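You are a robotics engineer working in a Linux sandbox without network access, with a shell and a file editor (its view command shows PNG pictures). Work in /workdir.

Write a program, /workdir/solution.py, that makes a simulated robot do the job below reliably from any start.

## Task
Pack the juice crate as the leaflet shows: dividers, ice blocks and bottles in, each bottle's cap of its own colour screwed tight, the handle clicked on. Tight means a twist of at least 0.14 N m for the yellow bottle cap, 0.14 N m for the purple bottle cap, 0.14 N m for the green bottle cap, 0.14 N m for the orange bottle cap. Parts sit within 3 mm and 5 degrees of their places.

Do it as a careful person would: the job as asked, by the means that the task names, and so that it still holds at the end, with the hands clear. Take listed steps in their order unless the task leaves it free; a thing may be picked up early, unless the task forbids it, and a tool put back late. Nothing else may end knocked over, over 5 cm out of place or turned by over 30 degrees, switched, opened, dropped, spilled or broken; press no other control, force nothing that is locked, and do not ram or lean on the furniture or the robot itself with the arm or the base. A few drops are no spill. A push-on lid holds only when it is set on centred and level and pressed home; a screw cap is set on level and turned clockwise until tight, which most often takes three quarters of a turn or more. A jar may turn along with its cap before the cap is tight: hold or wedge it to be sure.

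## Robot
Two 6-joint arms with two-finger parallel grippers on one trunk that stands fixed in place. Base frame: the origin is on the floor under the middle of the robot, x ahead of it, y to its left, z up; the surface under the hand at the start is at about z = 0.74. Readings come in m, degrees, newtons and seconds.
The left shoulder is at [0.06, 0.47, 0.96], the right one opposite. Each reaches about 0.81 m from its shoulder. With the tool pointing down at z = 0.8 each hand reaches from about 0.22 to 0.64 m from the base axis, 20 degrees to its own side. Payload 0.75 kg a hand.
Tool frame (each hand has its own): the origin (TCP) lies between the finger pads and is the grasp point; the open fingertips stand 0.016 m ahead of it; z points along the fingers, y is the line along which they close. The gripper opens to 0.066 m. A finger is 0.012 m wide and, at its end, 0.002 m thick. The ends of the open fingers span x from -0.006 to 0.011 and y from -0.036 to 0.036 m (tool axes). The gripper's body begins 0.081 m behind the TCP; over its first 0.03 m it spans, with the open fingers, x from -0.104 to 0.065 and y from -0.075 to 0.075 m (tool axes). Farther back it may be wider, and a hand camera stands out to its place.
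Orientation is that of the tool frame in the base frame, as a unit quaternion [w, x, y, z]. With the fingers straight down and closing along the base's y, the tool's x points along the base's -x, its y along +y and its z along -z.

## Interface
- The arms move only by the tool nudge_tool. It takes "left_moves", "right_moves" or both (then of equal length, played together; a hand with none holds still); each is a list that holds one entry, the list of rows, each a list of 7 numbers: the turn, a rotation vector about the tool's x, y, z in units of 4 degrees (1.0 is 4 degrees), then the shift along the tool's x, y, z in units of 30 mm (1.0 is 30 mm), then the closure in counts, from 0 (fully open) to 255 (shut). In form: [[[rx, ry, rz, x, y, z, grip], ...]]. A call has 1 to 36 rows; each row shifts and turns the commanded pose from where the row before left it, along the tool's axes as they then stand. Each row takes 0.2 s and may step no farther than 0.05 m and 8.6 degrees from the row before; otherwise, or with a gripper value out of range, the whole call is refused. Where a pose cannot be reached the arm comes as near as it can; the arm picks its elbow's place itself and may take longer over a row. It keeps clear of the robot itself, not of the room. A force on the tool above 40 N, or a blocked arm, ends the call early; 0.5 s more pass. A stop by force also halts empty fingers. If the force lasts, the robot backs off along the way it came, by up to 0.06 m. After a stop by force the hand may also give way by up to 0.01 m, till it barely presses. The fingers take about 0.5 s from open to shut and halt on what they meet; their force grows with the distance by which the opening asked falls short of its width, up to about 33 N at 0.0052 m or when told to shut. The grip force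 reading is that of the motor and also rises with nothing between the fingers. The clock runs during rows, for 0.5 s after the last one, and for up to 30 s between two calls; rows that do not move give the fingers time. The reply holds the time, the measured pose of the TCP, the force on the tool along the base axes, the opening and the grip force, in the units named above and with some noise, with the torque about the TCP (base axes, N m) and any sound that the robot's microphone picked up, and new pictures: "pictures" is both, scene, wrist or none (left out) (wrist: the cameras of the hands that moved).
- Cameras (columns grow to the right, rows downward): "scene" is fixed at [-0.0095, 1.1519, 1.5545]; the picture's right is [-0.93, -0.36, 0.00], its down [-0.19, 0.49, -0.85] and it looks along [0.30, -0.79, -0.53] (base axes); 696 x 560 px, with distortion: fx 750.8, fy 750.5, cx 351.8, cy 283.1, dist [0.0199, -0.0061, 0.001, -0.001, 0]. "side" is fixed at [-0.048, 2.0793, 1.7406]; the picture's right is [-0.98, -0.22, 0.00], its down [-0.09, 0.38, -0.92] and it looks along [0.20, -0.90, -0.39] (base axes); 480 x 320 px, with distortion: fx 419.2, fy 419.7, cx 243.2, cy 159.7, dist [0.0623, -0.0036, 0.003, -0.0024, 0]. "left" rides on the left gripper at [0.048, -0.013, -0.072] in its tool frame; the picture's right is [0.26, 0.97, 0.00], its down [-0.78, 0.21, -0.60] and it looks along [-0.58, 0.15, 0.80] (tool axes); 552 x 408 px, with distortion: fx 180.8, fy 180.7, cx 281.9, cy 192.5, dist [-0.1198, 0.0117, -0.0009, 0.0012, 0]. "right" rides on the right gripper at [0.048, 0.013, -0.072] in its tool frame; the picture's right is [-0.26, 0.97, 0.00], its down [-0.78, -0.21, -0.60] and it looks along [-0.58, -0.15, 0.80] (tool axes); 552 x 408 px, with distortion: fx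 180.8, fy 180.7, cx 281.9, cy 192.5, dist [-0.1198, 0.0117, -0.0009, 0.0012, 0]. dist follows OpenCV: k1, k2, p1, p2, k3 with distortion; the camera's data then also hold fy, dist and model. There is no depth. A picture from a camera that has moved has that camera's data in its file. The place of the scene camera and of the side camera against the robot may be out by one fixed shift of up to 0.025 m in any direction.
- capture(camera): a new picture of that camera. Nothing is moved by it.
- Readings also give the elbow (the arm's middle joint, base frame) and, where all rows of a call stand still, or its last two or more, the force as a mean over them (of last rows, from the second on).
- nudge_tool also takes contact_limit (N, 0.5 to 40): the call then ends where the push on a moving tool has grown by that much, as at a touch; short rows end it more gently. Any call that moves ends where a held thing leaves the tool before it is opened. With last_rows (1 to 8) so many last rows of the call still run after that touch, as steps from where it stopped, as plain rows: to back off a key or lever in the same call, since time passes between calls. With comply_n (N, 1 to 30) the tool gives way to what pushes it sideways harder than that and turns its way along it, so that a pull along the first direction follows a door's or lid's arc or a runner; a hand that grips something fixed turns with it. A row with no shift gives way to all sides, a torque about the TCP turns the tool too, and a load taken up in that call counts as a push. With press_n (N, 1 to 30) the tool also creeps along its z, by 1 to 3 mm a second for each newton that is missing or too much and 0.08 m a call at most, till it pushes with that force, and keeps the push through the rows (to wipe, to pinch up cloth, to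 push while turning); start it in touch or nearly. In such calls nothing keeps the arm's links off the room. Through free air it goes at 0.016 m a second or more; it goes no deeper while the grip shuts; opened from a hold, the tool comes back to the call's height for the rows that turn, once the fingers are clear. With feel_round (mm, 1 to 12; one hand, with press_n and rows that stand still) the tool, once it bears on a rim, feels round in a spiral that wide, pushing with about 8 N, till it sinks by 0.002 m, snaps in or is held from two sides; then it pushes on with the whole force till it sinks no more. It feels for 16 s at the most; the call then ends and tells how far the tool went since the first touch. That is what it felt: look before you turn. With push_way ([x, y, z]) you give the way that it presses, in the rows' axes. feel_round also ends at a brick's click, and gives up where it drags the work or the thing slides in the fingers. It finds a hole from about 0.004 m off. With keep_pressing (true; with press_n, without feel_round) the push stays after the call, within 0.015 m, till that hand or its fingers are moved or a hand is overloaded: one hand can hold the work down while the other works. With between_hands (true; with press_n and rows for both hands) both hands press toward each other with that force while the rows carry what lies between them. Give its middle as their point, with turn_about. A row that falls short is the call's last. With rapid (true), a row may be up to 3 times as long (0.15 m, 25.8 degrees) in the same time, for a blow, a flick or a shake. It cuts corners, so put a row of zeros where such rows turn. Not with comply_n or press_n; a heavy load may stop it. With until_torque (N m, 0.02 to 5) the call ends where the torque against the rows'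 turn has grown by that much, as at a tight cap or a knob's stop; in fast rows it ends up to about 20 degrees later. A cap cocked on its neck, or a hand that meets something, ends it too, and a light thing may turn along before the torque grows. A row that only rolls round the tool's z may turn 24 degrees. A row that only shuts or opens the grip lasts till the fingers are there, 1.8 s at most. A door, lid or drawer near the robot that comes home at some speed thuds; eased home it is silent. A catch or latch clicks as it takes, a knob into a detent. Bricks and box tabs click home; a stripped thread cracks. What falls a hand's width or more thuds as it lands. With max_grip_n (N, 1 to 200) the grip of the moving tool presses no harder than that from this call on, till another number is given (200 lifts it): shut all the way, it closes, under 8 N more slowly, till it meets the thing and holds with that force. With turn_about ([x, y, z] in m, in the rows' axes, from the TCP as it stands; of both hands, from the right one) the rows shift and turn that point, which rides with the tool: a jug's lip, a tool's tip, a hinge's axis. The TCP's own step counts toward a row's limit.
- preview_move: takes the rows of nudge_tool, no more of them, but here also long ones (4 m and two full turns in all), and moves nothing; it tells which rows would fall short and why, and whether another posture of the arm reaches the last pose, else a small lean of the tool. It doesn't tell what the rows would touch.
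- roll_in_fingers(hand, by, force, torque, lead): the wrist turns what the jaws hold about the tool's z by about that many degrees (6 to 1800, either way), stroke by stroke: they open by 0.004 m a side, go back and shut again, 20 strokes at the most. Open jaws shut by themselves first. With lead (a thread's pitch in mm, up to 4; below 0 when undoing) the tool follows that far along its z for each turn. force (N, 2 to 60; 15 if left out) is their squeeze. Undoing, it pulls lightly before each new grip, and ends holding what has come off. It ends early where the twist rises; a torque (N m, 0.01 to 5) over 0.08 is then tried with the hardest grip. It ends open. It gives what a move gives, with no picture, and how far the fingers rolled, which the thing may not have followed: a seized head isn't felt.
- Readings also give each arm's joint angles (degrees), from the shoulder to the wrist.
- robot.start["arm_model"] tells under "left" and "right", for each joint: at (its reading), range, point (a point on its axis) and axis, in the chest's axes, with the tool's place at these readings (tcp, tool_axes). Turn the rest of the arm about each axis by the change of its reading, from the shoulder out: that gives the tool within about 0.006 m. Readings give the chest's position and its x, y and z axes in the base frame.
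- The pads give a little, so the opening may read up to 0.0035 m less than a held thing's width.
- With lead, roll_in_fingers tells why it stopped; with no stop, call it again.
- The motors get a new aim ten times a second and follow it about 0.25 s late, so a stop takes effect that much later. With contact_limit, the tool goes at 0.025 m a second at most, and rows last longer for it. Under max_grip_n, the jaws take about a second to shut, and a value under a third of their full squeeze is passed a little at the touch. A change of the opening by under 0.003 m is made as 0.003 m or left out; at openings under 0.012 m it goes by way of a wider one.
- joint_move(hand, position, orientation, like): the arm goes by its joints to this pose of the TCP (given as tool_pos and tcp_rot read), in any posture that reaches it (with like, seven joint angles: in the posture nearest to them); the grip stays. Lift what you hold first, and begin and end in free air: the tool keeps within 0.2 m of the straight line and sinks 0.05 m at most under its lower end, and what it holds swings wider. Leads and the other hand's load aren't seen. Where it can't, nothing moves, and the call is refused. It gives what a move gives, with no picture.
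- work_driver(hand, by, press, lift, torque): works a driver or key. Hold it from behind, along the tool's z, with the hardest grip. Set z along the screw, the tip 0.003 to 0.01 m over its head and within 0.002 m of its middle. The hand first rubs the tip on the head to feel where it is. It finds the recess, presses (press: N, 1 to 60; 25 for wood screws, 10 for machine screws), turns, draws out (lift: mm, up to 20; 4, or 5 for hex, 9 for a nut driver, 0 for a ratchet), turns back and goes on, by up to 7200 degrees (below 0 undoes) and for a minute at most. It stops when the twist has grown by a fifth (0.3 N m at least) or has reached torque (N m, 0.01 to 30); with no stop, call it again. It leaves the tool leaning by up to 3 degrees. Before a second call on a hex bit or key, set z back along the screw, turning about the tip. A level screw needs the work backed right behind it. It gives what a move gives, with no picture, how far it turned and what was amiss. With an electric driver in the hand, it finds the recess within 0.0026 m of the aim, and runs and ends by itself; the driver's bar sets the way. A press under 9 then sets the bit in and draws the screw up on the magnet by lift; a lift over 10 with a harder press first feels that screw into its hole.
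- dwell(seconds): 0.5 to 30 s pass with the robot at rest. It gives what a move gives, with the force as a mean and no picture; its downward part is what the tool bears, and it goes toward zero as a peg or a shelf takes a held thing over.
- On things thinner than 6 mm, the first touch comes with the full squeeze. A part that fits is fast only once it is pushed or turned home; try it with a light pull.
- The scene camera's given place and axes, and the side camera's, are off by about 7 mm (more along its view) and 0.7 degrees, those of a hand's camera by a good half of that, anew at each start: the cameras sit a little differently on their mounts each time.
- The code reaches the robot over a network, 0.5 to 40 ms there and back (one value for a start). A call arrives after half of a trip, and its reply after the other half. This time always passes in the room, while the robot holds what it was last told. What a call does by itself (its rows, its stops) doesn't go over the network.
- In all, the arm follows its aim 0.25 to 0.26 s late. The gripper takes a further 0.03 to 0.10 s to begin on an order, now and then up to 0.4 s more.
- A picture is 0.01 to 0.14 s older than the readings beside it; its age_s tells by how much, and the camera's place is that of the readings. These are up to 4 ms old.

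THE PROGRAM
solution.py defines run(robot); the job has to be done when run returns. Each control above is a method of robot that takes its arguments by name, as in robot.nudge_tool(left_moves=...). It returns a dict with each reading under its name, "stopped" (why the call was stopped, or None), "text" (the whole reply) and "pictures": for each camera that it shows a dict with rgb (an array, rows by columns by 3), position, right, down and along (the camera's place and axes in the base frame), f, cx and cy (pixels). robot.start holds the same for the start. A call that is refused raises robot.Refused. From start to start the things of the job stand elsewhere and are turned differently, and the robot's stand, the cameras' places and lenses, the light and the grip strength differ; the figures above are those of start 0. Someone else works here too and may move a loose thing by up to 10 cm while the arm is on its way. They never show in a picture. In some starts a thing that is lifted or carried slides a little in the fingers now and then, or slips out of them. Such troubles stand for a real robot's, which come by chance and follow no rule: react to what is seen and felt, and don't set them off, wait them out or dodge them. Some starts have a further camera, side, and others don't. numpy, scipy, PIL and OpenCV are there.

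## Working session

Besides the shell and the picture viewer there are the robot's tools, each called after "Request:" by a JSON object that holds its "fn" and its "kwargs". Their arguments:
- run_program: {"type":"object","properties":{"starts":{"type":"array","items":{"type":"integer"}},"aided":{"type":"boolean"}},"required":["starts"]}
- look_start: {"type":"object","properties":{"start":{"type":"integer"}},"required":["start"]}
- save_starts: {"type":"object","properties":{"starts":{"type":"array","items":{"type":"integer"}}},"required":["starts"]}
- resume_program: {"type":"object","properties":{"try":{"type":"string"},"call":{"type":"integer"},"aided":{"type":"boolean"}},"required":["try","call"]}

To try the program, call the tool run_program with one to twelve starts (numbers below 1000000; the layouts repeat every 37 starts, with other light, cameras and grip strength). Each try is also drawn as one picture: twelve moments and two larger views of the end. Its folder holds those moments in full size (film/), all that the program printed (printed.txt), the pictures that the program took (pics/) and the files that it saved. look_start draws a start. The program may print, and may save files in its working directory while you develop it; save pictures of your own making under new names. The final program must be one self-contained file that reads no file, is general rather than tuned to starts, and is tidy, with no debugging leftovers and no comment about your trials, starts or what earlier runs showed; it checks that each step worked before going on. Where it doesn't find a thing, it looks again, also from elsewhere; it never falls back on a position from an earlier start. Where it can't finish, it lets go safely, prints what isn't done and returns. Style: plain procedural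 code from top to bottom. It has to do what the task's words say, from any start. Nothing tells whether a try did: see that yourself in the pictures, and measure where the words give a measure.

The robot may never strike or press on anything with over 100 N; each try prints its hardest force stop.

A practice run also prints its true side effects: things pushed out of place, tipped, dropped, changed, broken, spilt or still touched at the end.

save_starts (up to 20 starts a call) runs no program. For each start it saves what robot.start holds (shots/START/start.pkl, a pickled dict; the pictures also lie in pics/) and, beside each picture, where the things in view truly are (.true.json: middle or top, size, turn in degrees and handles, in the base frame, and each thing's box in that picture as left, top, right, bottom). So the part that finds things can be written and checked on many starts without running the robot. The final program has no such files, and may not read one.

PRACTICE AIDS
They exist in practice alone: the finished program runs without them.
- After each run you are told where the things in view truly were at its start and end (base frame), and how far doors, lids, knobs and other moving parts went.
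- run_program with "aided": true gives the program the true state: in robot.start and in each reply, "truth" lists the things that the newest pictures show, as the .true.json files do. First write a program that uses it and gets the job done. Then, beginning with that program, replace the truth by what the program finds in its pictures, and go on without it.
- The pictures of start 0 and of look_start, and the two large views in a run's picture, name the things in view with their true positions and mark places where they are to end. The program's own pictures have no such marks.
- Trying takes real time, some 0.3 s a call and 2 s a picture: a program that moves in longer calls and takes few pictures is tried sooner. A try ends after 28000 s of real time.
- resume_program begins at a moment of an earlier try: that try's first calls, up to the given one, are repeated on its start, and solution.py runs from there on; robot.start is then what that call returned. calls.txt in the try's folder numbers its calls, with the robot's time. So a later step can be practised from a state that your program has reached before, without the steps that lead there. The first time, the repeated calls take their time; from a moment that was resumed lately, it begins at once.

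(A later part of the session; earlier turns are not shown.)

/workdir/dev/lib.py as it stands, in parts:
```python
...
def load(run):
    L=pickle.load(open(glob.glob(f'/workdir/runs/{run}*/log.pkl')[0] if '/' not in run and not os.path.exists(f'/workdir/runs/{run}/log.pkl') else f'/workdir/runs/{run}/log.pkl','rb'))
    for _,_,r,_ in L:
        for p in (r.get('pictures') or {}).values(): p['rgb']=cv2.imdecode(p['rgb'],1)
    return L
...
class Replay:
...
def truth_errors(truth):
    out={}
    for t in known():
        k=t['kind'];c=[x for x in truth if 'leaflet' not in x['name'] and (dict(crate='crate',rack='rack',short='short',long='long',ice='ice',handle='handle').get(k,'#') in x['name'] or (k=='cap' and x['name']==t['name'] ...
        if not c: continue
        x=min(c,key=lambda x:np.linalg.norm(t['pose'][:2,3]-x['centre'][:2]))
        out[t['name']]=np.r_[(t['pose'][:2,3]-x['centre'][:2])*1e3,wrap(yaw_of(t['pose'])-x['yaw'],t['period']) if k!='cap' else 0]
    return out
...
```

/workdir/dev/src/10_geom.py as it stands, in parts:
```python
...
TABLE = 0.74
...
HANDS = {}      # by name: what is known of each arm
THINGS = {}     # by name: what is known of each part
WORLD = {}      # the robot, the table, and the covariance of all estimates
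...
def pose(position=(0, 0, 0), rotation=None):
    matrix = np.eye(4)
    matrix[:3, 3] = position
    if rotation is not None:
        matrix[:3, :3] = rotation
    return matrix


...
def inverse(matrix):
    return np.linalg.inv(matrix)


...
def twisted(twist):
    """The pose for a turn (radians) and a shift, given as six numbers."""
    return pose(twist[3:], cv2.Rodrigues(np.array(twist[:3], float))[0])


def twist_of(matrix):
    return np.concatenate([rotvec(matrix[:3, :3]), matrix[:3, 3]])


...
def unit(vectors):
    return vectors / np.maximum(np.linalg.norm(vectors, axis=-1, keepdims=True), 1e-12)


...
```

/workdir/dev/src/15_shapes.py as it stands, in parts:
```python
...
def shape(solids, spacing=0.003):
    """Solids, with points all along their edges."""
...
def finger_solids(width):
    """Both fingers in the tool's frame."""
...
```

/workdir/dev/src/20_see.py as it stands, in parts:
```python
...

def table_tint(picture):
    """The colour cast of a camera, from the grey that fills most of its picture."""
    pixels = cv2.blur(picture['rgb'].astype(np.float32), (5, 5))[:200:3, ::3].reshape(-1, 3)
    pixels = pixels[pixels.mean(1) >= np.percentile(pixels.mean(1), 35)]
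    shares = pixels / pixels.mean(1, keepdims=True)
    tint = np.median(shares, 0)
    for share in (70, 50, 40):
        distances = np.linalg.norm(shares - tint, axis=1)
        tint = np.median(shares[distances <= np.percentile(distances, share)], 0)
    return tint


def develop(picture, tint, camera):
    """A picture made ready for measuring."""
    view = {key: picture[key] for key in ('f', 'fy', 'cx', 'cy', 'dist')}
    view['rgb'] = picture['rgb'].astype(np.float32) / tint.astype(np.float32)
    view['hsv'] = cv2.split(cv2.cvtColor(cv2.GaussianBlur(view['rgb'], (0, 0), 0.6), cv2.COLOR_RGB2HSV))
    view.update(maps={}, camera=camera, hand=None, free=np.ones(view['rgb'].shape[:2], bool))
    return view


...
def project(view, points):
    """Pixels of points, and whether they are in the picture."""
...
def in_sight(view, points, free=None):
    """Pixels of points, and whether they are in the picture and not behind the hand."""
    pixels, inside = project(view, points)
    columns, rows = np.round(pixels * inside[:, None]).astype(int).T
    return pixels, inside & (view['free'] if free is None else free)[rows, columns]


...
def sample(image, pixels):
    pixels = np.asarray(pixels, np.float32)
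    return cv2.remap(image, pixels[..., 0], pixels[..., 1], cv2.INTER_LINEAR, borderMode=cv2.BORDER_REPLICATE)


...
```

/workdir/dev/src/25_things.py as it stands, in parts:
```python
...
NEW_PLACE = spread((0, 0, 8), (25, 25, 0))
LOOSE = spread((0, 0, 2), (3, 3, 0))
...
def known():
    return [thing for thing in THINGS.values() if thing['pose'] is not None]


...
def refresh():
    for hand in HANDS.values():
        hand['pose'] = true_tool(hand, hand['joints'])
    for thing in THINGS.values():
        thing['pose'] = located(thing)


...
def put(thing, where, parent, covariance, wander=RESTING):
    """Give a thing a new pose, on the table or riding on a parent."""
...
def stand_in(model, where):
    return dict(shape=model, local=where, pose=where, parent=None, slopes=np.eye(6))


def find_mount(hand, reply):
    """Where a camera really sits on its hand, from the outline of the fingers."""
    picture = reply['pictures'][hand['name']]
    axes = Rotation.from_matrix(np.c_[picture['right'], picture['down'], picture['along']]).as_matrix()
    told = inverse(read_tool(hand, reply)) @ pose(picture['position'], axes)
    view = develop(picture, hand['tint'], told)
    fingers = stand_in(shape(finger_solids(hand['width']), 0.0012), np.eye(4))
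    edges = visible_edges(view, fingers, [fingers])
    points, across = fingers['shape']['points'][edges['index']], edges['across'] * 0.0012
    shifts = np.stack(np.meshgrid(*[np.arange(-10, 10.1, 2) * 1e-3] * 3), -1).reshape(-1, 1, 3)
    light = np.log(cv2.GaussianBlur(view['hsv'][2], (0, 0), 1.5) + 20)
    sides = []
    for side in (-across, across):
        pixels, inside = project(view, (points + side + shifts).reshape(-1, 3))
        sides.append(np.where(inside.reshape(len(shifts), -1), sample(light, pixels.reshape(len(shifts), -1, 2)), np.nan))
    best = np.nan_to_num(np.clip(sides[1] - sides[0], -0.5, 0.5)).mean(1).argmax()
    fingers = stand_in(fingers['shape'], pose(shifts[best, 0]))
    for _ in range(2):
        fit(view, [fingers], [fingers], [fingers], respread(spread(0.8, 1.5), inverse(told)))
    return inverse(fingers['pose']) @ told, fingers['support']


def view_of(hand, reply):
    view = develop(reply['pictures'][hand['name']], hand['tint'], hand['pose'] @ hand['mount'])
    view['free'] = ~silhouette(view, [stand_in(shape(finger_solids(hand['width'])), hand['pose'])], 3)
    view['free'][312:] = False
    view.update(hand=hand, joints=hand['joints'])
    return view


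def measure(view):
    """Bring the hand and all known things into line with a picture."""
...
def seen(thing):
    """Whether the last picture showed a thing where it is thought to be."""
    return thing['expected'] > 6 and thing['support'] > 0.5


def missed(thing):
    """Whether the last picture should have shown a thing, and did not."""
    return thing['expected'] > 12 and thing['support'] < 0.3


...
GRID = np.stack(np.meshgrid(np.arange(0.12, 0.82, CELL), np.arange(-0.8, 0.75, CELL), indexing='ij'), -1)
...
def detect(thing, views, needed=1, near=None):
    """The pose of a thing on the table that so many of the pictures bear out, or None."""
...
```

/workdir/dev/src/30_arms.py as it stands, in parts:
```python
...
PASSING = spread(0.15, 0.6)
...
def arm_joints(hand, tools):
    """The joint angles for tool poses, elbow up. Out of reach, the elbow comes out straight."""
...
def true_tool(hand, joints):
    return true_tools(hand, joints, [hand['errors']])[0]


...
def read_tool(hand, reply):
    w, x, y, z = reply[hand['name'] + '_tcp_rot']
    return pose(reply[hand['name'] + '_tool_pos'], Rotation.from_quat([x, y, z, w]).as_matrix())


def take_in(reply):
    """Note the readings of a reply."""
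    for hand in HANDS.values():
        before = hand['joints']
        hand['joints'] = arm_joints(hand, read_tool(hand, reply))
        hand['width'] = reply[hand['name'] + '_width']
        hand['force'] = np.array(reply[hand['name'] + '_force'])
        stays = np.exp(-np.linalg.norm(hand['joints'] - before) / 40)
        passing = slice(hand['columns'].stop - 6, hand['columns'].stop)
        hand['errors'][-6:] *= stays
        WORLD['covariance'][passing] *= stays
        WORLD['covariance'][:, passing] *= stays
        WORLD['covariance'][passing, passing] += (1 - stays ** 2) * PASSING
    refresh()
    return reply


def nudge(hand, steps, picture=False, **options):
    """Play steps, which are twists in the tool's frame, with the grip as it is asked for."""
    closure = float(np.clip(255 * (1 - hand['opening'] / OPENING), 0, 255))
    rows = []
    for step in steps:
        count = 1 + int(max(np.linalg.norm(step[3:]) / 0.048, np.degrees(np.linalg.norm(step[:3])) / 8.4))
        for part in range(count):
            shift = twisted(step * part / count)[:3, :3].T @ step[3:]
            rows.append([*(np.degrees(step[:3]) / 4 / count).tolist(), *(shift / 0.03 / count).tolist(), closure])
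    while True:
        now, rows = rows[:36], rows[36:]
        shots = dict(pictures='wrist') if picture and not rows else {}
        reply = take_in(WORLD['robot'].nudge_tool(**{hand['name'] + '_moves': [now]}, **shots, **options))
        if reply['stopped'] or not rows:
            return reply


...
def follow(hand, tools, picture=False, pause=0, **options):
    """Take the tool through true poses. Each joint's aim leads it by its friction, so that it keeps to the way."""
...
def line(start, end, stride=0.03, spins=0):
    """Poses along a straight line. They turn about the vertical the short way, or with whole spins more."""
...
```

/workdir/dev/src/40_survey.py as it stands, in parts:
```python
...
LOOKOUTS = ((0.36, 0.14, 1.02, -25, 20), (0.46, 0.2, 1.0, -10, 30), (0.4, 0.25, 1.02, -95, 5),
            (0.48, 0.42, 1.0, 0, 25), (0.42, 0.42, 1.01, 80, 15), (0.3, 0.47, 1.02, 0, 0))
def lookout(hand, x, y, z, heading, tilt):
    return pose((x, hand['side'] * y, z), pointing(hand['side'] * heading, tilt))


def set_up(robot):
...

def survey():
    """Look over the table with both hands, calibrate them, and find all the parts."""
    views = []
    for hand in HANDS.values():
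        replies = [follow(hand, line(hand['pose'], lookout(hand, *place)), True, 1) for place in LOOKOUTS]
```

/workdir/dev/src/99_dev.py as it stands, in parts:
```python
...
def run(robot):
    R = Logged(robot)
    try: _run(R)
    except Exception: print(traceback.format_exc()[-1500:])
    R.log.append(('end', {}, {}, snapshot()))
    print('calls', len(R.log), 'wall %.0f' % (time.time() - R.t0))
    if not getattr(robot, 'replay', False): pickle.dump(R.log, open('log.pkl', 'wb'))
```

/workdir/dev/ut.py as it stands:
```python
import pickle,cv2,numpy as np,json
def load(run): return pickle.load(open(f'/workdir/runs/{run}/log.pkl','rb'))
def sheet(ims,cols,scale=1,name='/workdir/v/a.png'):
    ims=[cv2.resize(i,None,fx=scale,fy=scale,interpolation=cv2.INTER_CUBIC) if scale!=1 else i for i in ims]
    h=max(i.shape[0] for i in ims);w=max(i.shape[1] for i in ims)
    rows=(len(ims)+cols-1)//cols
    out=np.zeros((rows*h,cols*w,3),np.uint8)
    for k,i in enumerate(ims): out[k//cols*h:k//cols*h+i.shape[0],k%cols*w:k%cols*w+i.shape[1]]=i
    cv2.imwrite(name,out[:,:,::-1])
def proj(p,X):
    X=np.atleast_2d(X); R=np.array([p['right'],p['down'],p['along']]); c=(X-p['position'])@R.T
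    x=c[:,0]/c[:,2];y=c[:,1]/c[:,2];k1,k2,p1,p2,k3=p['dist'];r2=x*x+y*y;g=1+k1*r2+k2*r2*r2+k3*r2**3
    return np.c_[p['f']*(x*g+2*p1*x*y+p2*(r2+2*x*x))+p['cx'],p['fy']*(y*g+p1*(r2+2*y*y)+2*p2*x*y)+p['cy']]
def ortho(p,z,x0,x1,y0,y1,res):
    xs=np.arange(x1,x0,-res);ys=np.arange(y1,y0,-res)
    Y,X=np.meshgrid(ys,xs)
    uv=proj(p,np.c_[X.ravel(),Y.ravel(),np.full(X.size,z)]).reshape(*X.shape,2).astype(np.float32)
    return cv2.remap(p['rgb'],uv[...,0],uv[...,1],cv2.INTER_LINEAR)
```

View /workdir/v/a.png

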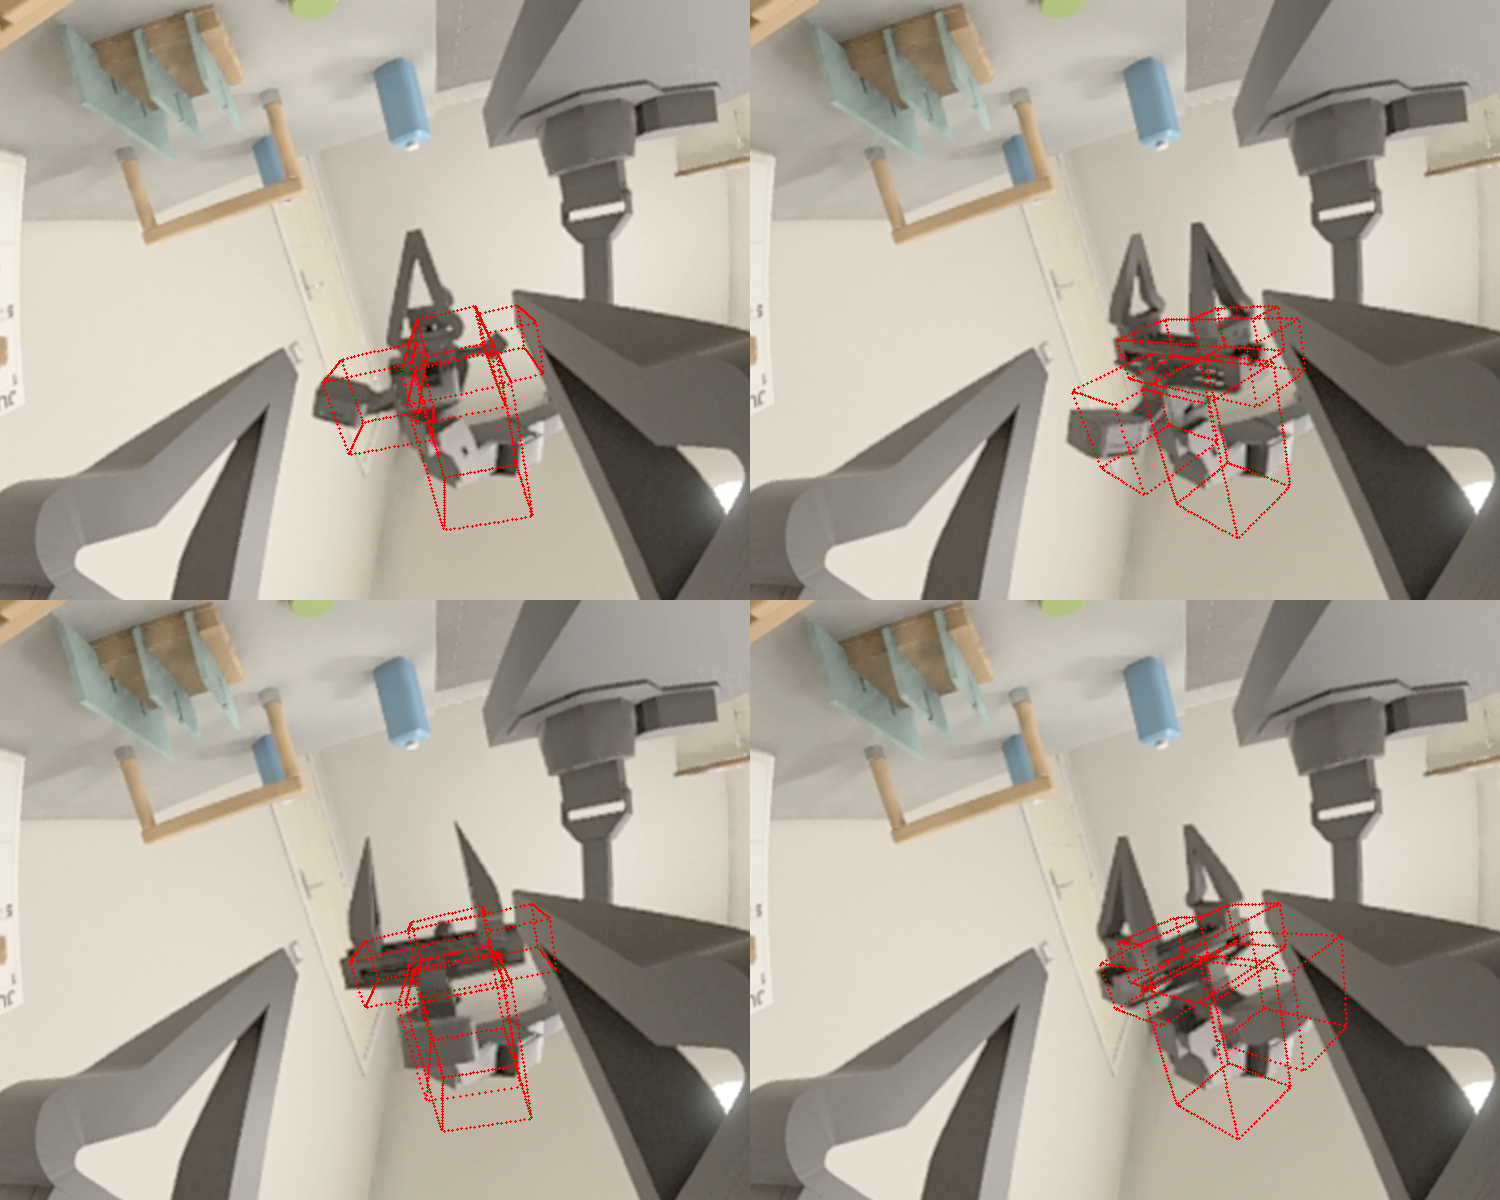

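```bash
cd /workdir/runs; ls -la 005_start1 005_start6 | head -30; ls -d 005*
```

```text
005_start1:
total 972
drwxr-xr-x  4 agent agent   4096 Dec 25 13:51 .
drwxr-xr-x 16 agent agent   4096 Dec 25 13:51 ..
-rw-r--r--  1 agent agent    240 Jan  1  1970 calls.txt
drwxr-xr-x  2 agent agent   4096 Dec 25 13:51 film
-rw-r--r--  1 agent agent 915965 Jan  1  1970 film.png
-rw-r--r--  1 agent agent    654 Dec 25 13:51 notes.txt
drwxr-xr-x  2 agent agent   4096 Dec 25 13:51 pics
-rw-r--r--  1 agent agent     17 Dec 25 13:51 printed.txt
-rw-r--r--  1 agent agent  46548 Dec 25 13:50 solution.py

005_start6:
total 1144
drwxr-xr-x  4 agent agent    4096 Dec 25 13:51 .
drwxr-xr-x 16 agent agent    4096 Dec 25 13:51 ..
-rw-r--r--  1 agent agent    1290 Jan  1  1970 calls.txt
drwxr-xr-x  2 agent agent    4096 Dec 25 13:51 film
-rw-r--r--  1 agent agent 1092161 Jan  1  1970 film.png
-rw-r--r--  1 agent agent    2883 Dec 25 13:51 notes.txt
drwxr-xr-x  2 agent agent    4096 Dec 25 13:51 pics
-rw-r--r--  1 agent agent      17 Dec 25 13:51 printed.txt
-rw-r--r--  1 agent agent   46548 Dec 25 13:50 solution.py
005_start1
005_start13
005_start16
005_start3
005_start6
005_start8
```

```bash
cd /workdir/dev; sed -i "s/    if not getattr(robot, 'replay', False): pickle.dump/    pickle.dump/" src/99_dev.py; cat > conv.py <<'E'
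from lib import *
from PIL import Image
def mount0(h):
    s=1 if h=='left' else -1
    r=unit(np.array([0.2565*s,0.9665,0])); a=np.array([-0.5768,0.1531*s,0.8024]); a=unit(a-r*(a@r))
    return pose((0.0484,-0.013*s,-0.0729),np.c_[r,np.cross(a,r),a])
TR=pickle.load(open('truths.pkl','rb'))
for k in (1,3,6,8,13,16):
    d=f'/workdir/runs/005_start{k}/';st=pickle.load(open(f'/workdir/shots/{k}/start.pkl','rb'));st['truth']=TR[k]
    st['pictures']={h:dict(st['pictures'][h],rgb=cv2.imencode('.png',st['pictures'][h]['rgb'])[1]) for h in('left','right')}
    L=[('start',{},st,None)];r=st
    for i in range(1,13):
        h='left' if i<7 else 'right';j=json.load(open(d+f'pics/{i:03d}_{h}.json'));p=dict(st['pictures'][h]);p.update({a:j[a] for a in('position','right','down','along')})
        p['rgb']=cv2.imencode('.png',np.array(Image.open(d+f'pics/{i:03d}_{h}.png').convert('RGB')))[1]
        T=pose(p['position'],Rotation.from_matrix(np.c_[p['right'],p['down'],p['along']]).as_matrix())@inverse(mount0(h));q=Rotation.from_matrix(T[:3,:3]).as_quat()
        r=dict(r,pictures={h:p},stopped=None);r[h+'_tool_pos']=T[:3,3];r[h+'_tcp_rot']=q[[3,0,1,2]];L.append(('nudge_tool',{},r,None))
    pickle.dump(L+[('end',{},{},None)],open(d+'log.pkl','wb'))
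L=load('005_start13')
sheet([list(r['pictures'].values())[0]['rgb'][:320] for n,kw,r,s in L[1:13]],4,0.8)
E
python conv.py && echo ok
```

```text
Traceback (most recent call last):
  File "/workdir/dev/conv.py", line 13, in <module>
    h='left' if i<7 else 'right';j=json.load(open(d+f'pics/{i:03d}_{h}.json'));p=dict(st['pictures'][h]);p.update({a:j[a] for a in('position','right','down','along')})
                                             ~~~~^^^^^^^^^^^^^^^^^^^^^^^^^^^^
FileNotFoundError: [Errno 2] No such file or directory: '/workdir/runs/005_start1/pics/004_left.json'
```

```bash
cd /workdir/runs; ls 005_start1/pics | tr '\n' ' '; cat 005_start1/calls.txt | tr '\n' ';'; cat 005_start1/notes.txt
```

```text
000_left.json 000_left.png 000_right.json 000_right.png 000_scene.json 000_scene.png 000_side.json 000_side.png 001_left.json 001_left.png 002_left.json 002_left.png 003_left.json 003_left.png 005_left.json 005_left.png 006_left.json 006_left.png 008_left.json 008_left.png 009_right.json 009_right.png 010_right.json 010_right.png 012_right.json 012_right.png 013_right.json 013_right.png 015_right.json 015_right.png 016_right.json 016_right.png 1 1.8 s nudge_tool;2 3.3 s nudge_tool;3 6.7 s nudge_tool;4 10.2 s nudge_tool;5 13.3 s nudge_tool;6 16.4 s nudge_tool;7 18.2 s nudge_tool;8 19.7 s nudge_tool;9 23.0 s nudge_tool;10 26.6 s nudge_tool;11 29.7 s nudge_tool;12 32.8 s nudge_tool;1 2s look left [-0.32  0.38  0.14  2.   -0.71  0.34]
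2 3s look left [-0.19  0.59 -0.22  1.76  1.66  3.48]
3 7s look left [-0.6   0.24  0.3   0.65  3.46  0.45]
4 10s look left [-0.09 -0.4   0.14 -1.93  0.7  -1.31]
5 13s look left [-0.01 -0.02 -0.01 -0.69 -1.13 -0.64]
6 16s look left [-0.34 -0.68 -0.23  0.5   0.8  -5.1 ]
7 18s look right [ 0.54  0.43 -0.18  2.32 -2.01  2.35]
8 20s look right [ 0.27  0.6   0.08  4.47 -3.66  3.19]
9 23s look right [ 0.44  0.23 -0.21 -1.72 -3.76 -0.35]
10 27s look right [-0.05 -0.65 -0.22 -2.75  0.5  -2.58]
11 30s look right [-0.19 -0.11  0.29  0.75  2.79 -0.41]
12 33s look right [-0.11 -1.14  0.34 -0.4   1.3  -2.6 ]
```

```bash
cd /workdir/dev; python - <<'E'
s=open('conv.py').read()
s=s.replace("for i in range(1,13):\n        h='left' if i<7 else 'right';","for f in sorted(glob.glob(d+'pics/*.json'))[4:]:\n        i=int(f.split('/')[-1][:3]);h='left' if 'left' in f else 'right';")
open('conv.py','w').write(s)
E
python conv.py && echo ok
```

```text
ok
```

View /workdir/v/a.png

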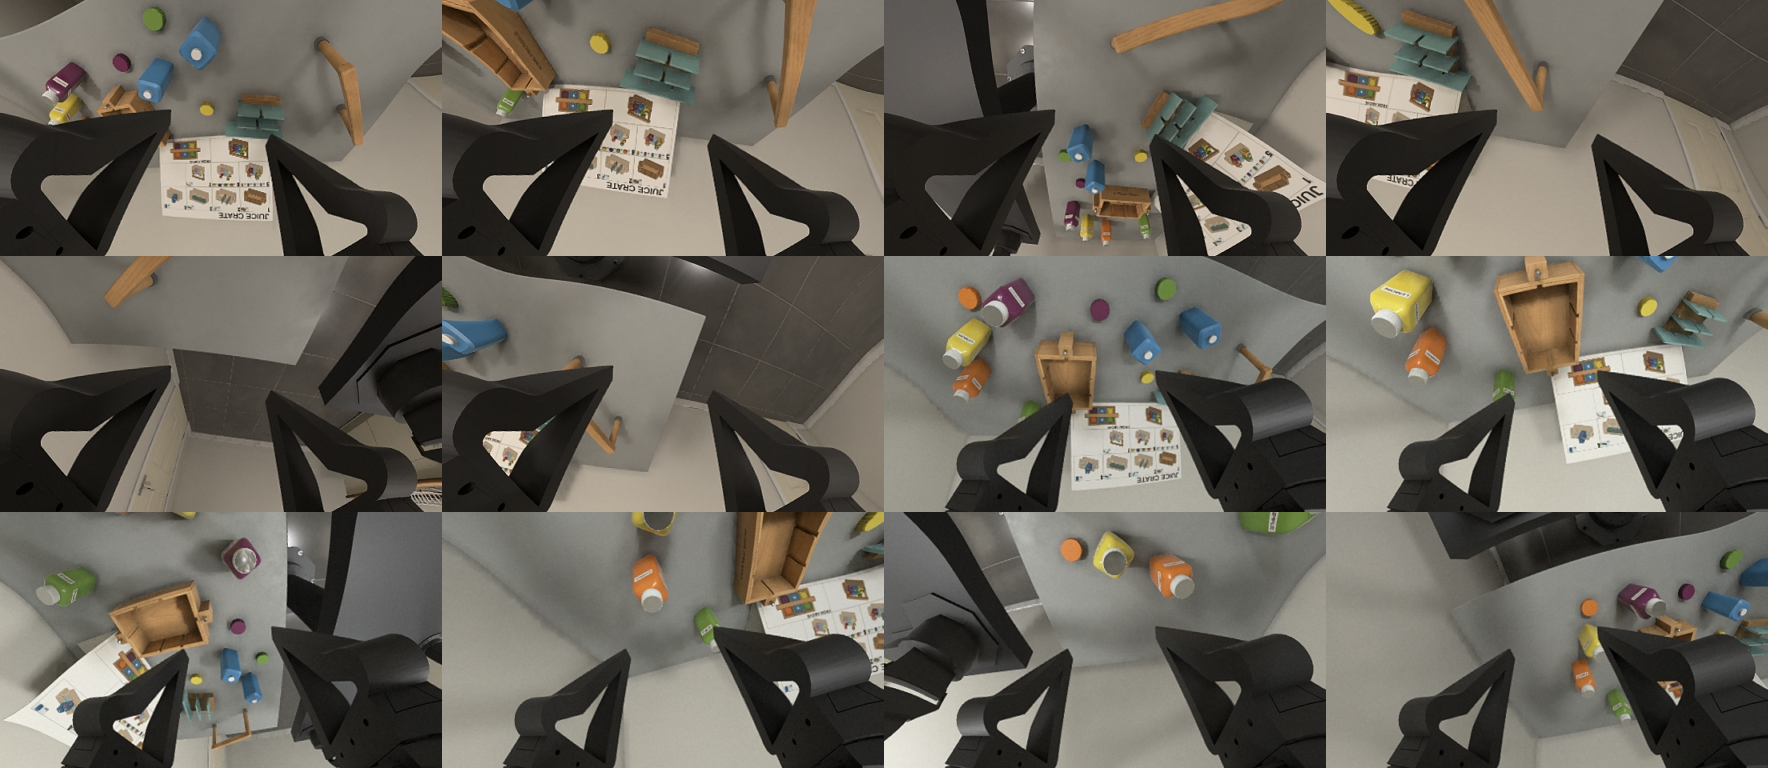

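```bash
cd /workdir/dev; python - <<'E'
s=open('src/20_see.py').read()
a=s.index('def table_tint');b=s.index('def develop')
s=s[:a]+s[b:]
open('src/20_see.py','w').write(s)
s=open('src/25_things.py').read()
a=s.index('def find_mount');b=s.index('    fingers = stand_in(shape(finger_solids(hand[\'width\']), 0.0012)')
s=s[:a]+'''def told_camera(picture):
    axes = Rotation.from_matrix(np.c_[picture['right'], picture['down'], picture['along']])
    return pose(picture['position'], axes.as_matrix())


def find_tint(picture):
    """The colour cast of a camera, from the grey of the table."""
    view = develop(picture, np.ones(3), told_camera(picture))
    plan = GRID[40:95, 70:250].reshape(-1, 2)
    pixels, shown = project(view, np.c_[plan, np.full(len(plan), TABLE)])
    colours = sample(cv2.blur(view['rgb'], (5, 5)), pixels[None, shown & (pixels[:, 1] < 130)])[0] + 1
    shares = colours / colours.mean(1, keepdims=True)
    tint = np.median(shares, 0)
    for share in (70, 50, 40):
        distances = np.linalg.norm(shares - tint, axis=1)
        tint = np.median(shares[distances <= np.percentile(distances, share)], 0)
    return tint


def find_mount(hand, reply):
    """Where a camera really sits on its hand, from the outline of the fingers, and how well that outline fits."""
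    picture = reply['pictures'][hand['name']]
    told = inverse(read_tool(hand, reply)) @ told_camera(picture)
    view = develop(picture, hand['tint'], told)
'''+s[b:]
open('src/25_things.py','w').write(s)
s=open('src/40_survey.py').read()
a=s.index('def survey')
s=s[:a]+'''def calibrate_camera(hand, replies):
    hand['tint'] = np.median([find_tint(reply['pictures'][hand['name']]) for reply in replies], 0)
    mounts = sorted((find_mount(hand, reply) for reply in replies), key=lambda found: -found[1])
    best = mounts[0][0]
    hand['mount'] = best @ twisted(np.median([twist_of(inverse(best) @ mount) for mount, _ in mounts[:3]], 0))


def find_edge(views):
    """The x of the table's front edge: the innermost long, straight change of shade before the parts."""
    xs, ys = np.arange(0.12, 0.36, 0.002), np.arange(-0.45, 0.45, 0.005)
    plan = np.stack(np.meshgrid(xs, ys, [TABLE], indexing='ij'), -1)[:, :, 0]
    steps = []
    for view in views:
        pixels, shown = in_sight(view, plan.reshape(-1, 3))
        shade = np.log(sample(view['hsv'][2], pixels.reshape(*plan.shape[:2], 2)) + 10)
        shade[~shown.reshape(shade.shape)] = np.nan
        steps.append(np.minimum(np.abs(shade[4:] - shade[:-4]), 0.25))
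    steps = np.concatenate(steps, 1)
    strength = np.nansum(steps, 1) / (np.isfinite(steps).sum(1) + 20)
    xs = xs[2:-2]
    strength[xs > min(thing['pose'][0, 3] for thing in known()) - 0.015] = 0
    peaks = (strength > 0.6 * strength.max()) & (strength >= np.roll(strength, 1)) & (strength >= np.roll(strength, -1))
    return xs[peaks].max()


def loose_parts():
    return [thing for thing in THINGS.values() if thing['parent'] is None]


def survey():
    """Look over the table with both hands, calibrate them, and find all the parts."""
    views, votes = [], dict.fromkeys(THINGS, 0)
    for hand in HANDS.values():
        replies = [follow(hand, line(hand['pose'], lookout(hand, *place)), True, 1) for place in LOOKOUTS]
        calibrate_camera(hand, [WORLD['robot'].start] + replies[:3])
        for reply in replies:
            hand['joints'], last = arm_joints(hand, read_tool(hand, reply)), hand['joints']
            drift(hand, last)
            view = view_of(hand, reply)
            views.append(view)
            measure(view)
            fresh = False
            for thing in loose_parts():
                if thing['pose'] is None and thing['kind'] != 'cap':
                    place = detect(thing, [view])
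                    if place is not None:
                        put(thing, place, None, NEW_PLACE)
                        fresh = True
            if fresh:
                measure(view)
            for thing in known():
                votes[thing['name']] += int(seen(thing)) - int(missed(thing))
    for view in views:
        view['camera'] = true_tool(view['hand'], view['joints']) @ view['hand']['mount']
    doubtful = [thing for thing in loose_parts() if votes[thing['name']] < 2]
    for thing in doubtful:
        thing['local'] = None
    refresh()
    for thing in doubtful:
        place = detect(thing, views, 2)
        if place is not None:
            put(thing, place, None, LOOSE)
    WORLD.update(edge=find_edge(views), views=views, votes=votes)

'''
open('src/40_survey.py','w').write(s)
s=open('src/30_arms.py').read()
a=s.index('def take_in');b=s.index('def nudge')
s=s[:a]+'''def drift(hand, before):
    """Forget an arm's passing error by as much as it has moved."""
    stays = np.exp(-np.linalg.norm(hand['joints'] - before) / 40)
    passing = slice(hand['columns'].stop - 6, hand['columns'].stop)
    hand['errors'][-6:] *= stays
    WORLD['covariance'][passing] *= stays
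    WORLD['covariance'][:, passing] *= stays
    WORLD['covariance'][passing, passing] += (1 - stays ** 2) * PASSING
    refresh()


def take_in(reply):
    """Note the readings of a reply."""
    for hand in HANDS.values():
        before, hand['joints'] = hand['joints'], arm_joints(hand, read_tool(hand, reply))
        hand.update(width=reply[hand['name'] + '_width'], force=np.array(reply[hand['name'] + '_force']))
        drift(hand, before)
    return reply


'''+s[b:]
open('src/30_arms.py','w').write(s)
E
cat > t7.py <<'E'
from lib import *
for run in sys.argv[1:]:
    L=load(run);t=time.time();set_up(Replay(L));survey()
    E=truth_errors(L[0][2]['truth']);A=np.array(list(E.values()));P=np.array([THINGS[n]['pose'][:2,3] for n in E])
    X=np.c_[np.tile(np.eye(2),(len(P),1)),(P[:,::-1]*[-1,1]).ravel()];x=np.linalg.lstsq(X,A[:,:2].ravel(),rcond=None)[0];res=A[:,:2]-(X@x).reshape(-1,2)
    print(run,'%.0fs'%(time.time()-t),'missing',[n for n,t in THINGS.items() if t['pose'] is None],'shift',A.mean(0),'res max %.1f rms %.1f'%(np.abs(res).max(),res.std()),'yaw max %.1f'%np.abs(A[:,2]).max(),'edge %.3f'%WORLD['edge'],list(WORLD['votes'].values()))
    print('   ',*[h['errors'][:6] for h in HANDS.values()],np.array([np.mean([m['thing']['support'] for m in v['matches']] or [0]) for v in WORLD['views'][5::6]]))
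E
python t7.py 005_start1 005_start3 005_start6 005_start8 005_start13 005_start16 2>&1 | tail -20
```

```text
005_start1 10s missing [] shift [-6.13 -4.2  -0.82] res max 2.2 rms 1.1 yaw max 7.5 edge 0.244 [10, 8, 7, 5, 8, 4, 4, 5, 4, 7, 6, 7, 0, 0, 0, 0]
    [-0.8  -0.26 -0.37  1.47  1.34  4.72] [ 0.14 -0.18 -0.43 -2.04  3.45  0.13] [0.14 0.91]
005_start3 10s missing [] shift [3.18 3.84 1.41] res max 2.2 rms 1.0 yaw max 10.9 edge 0.254 [10, 8, 4, 5, 8, 5, 6, 6, 5, 4, 2, 7, 0, 0, 0, 0]
    [-0.78  0.12 -0.19  3.95 -0.87 -2.77] [-0.02 -0.3   0.06  0.45 -1.78  0.27] [0.14 0.88]
005_start6 10s missing [] shift [ 0.92 -0.09 -0.28] res max 3.1 rms 1.3 yaw max 4.2 edge 0.252 [8, 6, 4, 4, 6, 5, 4, 6, 5, 5, 4, 7, 0, 0, 0, 0]
    [-0.39  0.82 -0.72  1.94  1.59 -1.46] [ 0.4   0.59 -0.57 -1.15 -0.17  0.68] [0.17 0.84]
005_start8 10s missing [] shift [ 3.4   4.72 -0.17] res max 2.9 rms 1.3 yaw max 1.6 edge 0.304 [10, 10, 6, 4, 8, 5, 4, 6, 6, 6, 7, 9, 0, 0, 0, 0]
    [-1.   -0.03 -0.28  4.76  0.35 -2.09] [ 0.45  0.03 -0.55 -0.14 -1.42  0.66] [0.29 0.8 ]
005_start13 10s missing [] shift [-0.27 -1.59 -2.63] res max 3.0 rms 1.2 yaw max 32.5 edge 0.252 [7, 7, 7, 7, 7, -5, 5, 5, -4, 8, 6, 8, 0, 0, 0, 0]
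    [-1.4  -0.14 -0.32  3.37 -0.87 -2.03] [-0.52 -0.06 -0.29  2.15  1.41  1.17] [0.65 0.72]
005_start16 10s missing [] shift [-0.19 -1.7   0.13] res max 2.3 rms 1.1 yaw max 3.0 edge 0.300 [9, 9, 8, 8, 7, 7, 5, 6, 5, 6, 7, 8, 0, 0, 0, 0]
    [ 0.28 -0.39 -0.17 -1.62 -0.05 -2.71] [-0.32  0.19 -0.68  0.58  1.51 -0.19] [0.72 0.87]
```

```bash
cd /workdir/dev; wc -l src/*; cat src/10_geom.py src/15_shapes.py
```

```text
  111 src/10_geom.py
  122 src/15_shapes.py
  182 src/20_see.py
  316 src/25_things.py
  178 src/30_arms.py
   92 src/40_survey.py
   32 src/99_dev.py
 1033 total
"""Packs the juice crate: dividers, ice blocks, bottles, caps and handle.

The hand cameras find every part by its colour and measure it by fitting a model to its edges. The same
fits calibrate the arms as they go. Lengths are in metres and angles in degrees; a pose is a 4 x 4 matrix.
"""
import cv2
import numpy as np
from scipy.linalg import block_diag
from scipy.spatial.transform import Rotation

TABLE = 0.74
AHEAD, ACROSS, UP = np.eye(3)

HANDS = {}      # by name: what is known of each arm
THINGS = {}     # by name: what is known of each part
WORLD = {}      # the robot, the table, and the covariance of all estimates


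class Trouble(Exception):
    """A step has not worked."""


# ---------------------------------------------------------------- poses

def pose(position=(0, 0, 0), rotation=None):
    matrix = np.eye(4)
    matrix[:3, 3] = position
    if rotation is not None:
        matrix[:3, :3] = rotation
    return matrix


def turn(axis, degrees):
    return cv2.Rodrigues(np.asarray(axis, float) * np.radians(degrees))[0]


def rotvec(rotation):
    return Rotation.from_matrix(rotation).as_rotvec()


def standing(x, y, yaw, z=TABLE):
    return pose((x, y, z), turn(UP, yaw))


def pointing(heading, tilt):
    """The turn of a tool that points down, but for a tilt toward the heading."""
    return turn(UP, heading) @ turn(ACROSS, 180 - tilt)


def raised(poses, height):
    return pose((0, 0, height)) @ poses


def inverse(matrix):
    return np.linalg.inv(matrix)


def apply(matrix, points):
    return np.asarray(points, float) @ matrix[:3, :3].T + matrix[:3, 3]


def twisted(twist):
    """The pose for a turn (radians) and a shift, given as six numbers."""
    return pose(twist[3:], cv2.Rodrigues(np.array(twist[:3], float))[0])


def twist_of(matrix):
    return np.concatenate([rotvec(matrix[:3, :3]), matrix[:3, 3]])


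def apart(first, second):
    """The distance and the angle between two poses."""
    twist = twist_of(inverse(first) @ second)
    return np.linalg.norm(twist[3:]), np.degrees(np.linalg.norm(twist[:3]))


def yaw_of(matrix):
    return np.degrees(np.arctan2(matrix[1, 0], matrix[0, 0]))


def tilt_of(matrix):
    return np.degrees(np.arccos(np.clip(matrix[2, 2], -1, 1)))


def upright(matrix, z=TABLE):
    return standing(*matrix[:2, 3], yaw_of(matrix), z)


def wrap(angle, period=360.0):
    return (angle + period / 2) % period - period / 2


def unit(vectors):
    return vectors / np.maximum(np.linalg.norm(vectors, axis=-1, keepdims=True), 1e-12)


def ramp(values, low, high):
    return np.clip((values - low) / (high - low), 0, 1)


def spread(degrees, millimetres):
    """The covariance of a pose, from the standard deviations of its turn and its shift."""
    return np.diag(np.concatenate([np.radians(np.ones(3) * degrees), np.ones(3) * millimetres * 1e-3]) ** 2)


def respread(covariance, frame):
    """The covariance of a pose, told for a frame that rides on it."""
    rotation = frame[:3, :3].T
    carry = np.block([[rotation, np.zeros((3, 3))], [rotation @ np.cross(np.eye(3), frame[:3, 3]).T, rotation]])
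    return carry @ covariance @ carry.T


# ---------------------------------------------------------------- shapes, given in millimetres

def ring(half_x, half_y, radius, z, centre=(0, 0), steps=4):
    """The outline of a rounded rectangle."""
    angles = (np.arange(4 * steps) + 0.5) * np.pi / 2 / steps
    ways = np.c_[np.cos(angles), np.sin(angles)]
    corners = np.sign(ways) * [half_x - radius, half_y - radius]
    outline = corners + ways * radius * 2 / (1 + np.cos(np.pi / 4 / steps)) + centre
    return np.c_[outline, np.full(len(outline), z)]


def rectangle(xs, ys, z):
    return ring(np.ptp(xs) / 2, np.ptp(ys) / 2, 0, z, (np.mean(xs), np.mean(ys)), 1)


def loft(rings, colour):
    """A convex solid through rings that lie one over the other."""
    here = np.array(rings) * 1e-3
    onward = np.roll(here, -1, 1)
    sides = unit(np.cross(onward[:-1] - here[:-1] + onward[1:] - here[1:],
                          here[1:] - here[:-1] + onward[1:] - onward[:-1]))
    lid = np.tile(UP, (1, here.shape[1], 1))
    faces = np.concatenate([-lid, sides, lid])
    edges = np.concatenate([np.stack([here, onward, faces[:-1], faces[1:]], 2).reshape(-1, 4, 3),
                            np.stack([here[:-1], here[1:], np.roll(sides, 1, 1), sides], 2).reshape(-1, 4, 3)])
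    corners = here.reshape(-1, 3)
    normals = np.vstack([sides.reshape(-1, 3), UP, -UP])
    centre = (corners.min(0) + corners.max(0)) / 2
    return dict(normals=normals, offsets=(corners @ normals.T).max(0), edges=edges, colour=colour,
                centre=centre, radius=np.linalg.norm(corners - centre, axis=1).max())


def box(xs, ys, zs, colour):
    return loft([rectangle(xs, ys, z) for z in zs], colour)


def cylinder(radius, zs, colour, centre=(0, 0), steps=6):
    return loft([ring(radius, radius, radius, z, centre, steps) for z in zs], colour)


def square(profile, colour):
    return loft([ring(half, half, radius, z) for half, radius, z in profile], colour)


def placed(solid, frame):
    """A solid moved to a frame."""
    normals, edges = solid['normals'] @ frame[:3, :3].T, solid['edges'] @ frame[:3, :3].T
    edges[:, :2] += frame[:3, 3]
    return dict(solid, normals=normals, offsets=solid['offsets'] + normals @ frame[:3, 3], edges=edges,
                centre=apply(frame, solid['centre']))


def shape(solids, spacing=0.003):
    """Solids, with points all along their edges."""
    edges = np.concatenate([solid['edges'] for solid in solids])
    owners = np.concatenate([np.full(len(solid['edges']), i) for i, solid in enumerate(solids)])
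    lengths = np.linalg.norm(edges[:, 1] - edges[:, 0], axis=1)
    counts = np.maximum(1, np.round(lengths / spacing)).astype(int)
    share = np.concatenate([(np.arange(n) + 0.5) / n for n in counts])[:, None]
    start, end, first, second = np.repeat(edges, counts, 0).transpose(1, 0, 2)
    return dict(solids=solids, points=start + share * (end - start), tangents=unit(end - start), first=first,
                second=second, lengths=np.repeat(lengths / counts, counts), owners=np.repeat(owners, counts))


def crate_solids():
    solids = [box((-87.2, 87.2), (-58.6, 58.6), (0, 8), 'wood')]
    for side in (-1, 1):
        liner = (side * 54.6, side * 58.6)
        solids += [box((-93.2, 93.2), (side * 58.6, side * 64.6), (0, 66), 'wood'),
                   box((side * 87.2, side * 93.2), (-58.6, 58.6), (0, 66), 'wood'),
                   box((side * 93.2, side * 115.3), (-13.8, 13.8), (0, 66), 'wood'),
                   cylinder(4, (66, 80), 'steel', (side * 104, 0), 2),
                   box((-25.5, 25.5), liner, (8, 66), 'wood')]
        for end in (-1, 1):
            solids += [box((end * 31.5, end * 87.2), liner, (8, 66), 'wood'),
                       box((side * 83.2, side * 87.2), (end * 3, end * 54.6), (8, 66), 'wood')]
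    return solids


def divider_solids(cuts, slot):
    """A board with slots between every other pair of cuts; slot is the range of heights left standing there."""
    return [box(cuts[i:i + 2], (-2.55, 2.55), slot if i % 2 else (0, 58), 'teal') for i in range(len(cuts) - 1)]


def rack_solids():
    ridges = [box((-50, 50), (side * near, side * far), (6, 21.5), 'wood')
              for side in (-1, 1) for near, far in ((3.5, 38.5), (45.5, 62.3))]
    return [box((-50, 50), (-62.3, 62.3), (0, 6), 'wood')] + ridges


def ice_solids():
    return [square(((22, 8.5, 0), (23.5, 10, 2), (23.5, 10, 92.6), (18.7, 5.2, 97.2)), 'blue'),
            cylinder(8.1, (97.2, 103.3), 'white', steps=4)]


def bottle_solids(colour):
    return [square(((21.8, 9.3, 0), (23.8, 9.3, 3), (23.8, 9.3, 89.7), (22, 10, 97.4), (16.1, 16, 104.5)), colour),
            cylinder(16, (104.5, 121.5), 'white')]


def handle_solids():
    solids = [box((-114, 114), (-10.2, 10.2), (111, 128), 'wood')]
    for side in (-104, 104):
        solids += [cylinder(9.8, (16, 111), 'wood', (side, 0)), cylinder(12, (0, 16), 'steel', (side, 0))]
    return solids


def finger_solids(width):
    """Both fingers in the tool's frame."""
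    solids = []
    for side in (-1, 1):
        def section(xs, ys, z):
            return rectangle(xs, side * (np.array(ys) + width * 500), z)
        knuckle = section((-20.65, 18.33), (5.32, 25.35), -36)
        bulge = cylinder(10.11, sorted(-side * (np.array([7.92, 26.92]) + width * 500)), 'dark', (16.79, -49.34), 5)
        solids += [loft([knuckle, section((-1.54, 8.18), (0, 1.94), 16.04)], 'dark'),
                   loft([section((-27.32, 18.33), (7.31, 25.35), -54.58), knuckle], 'dark'),
                   loft([section((-19.25, 18.57), (7.92, 27.44), z) for z in (-69.57, -54.58)], 'dark'),
                   placed(bulge, pose(rotation=turn(AHEAD, 90)))]
    return solids
```

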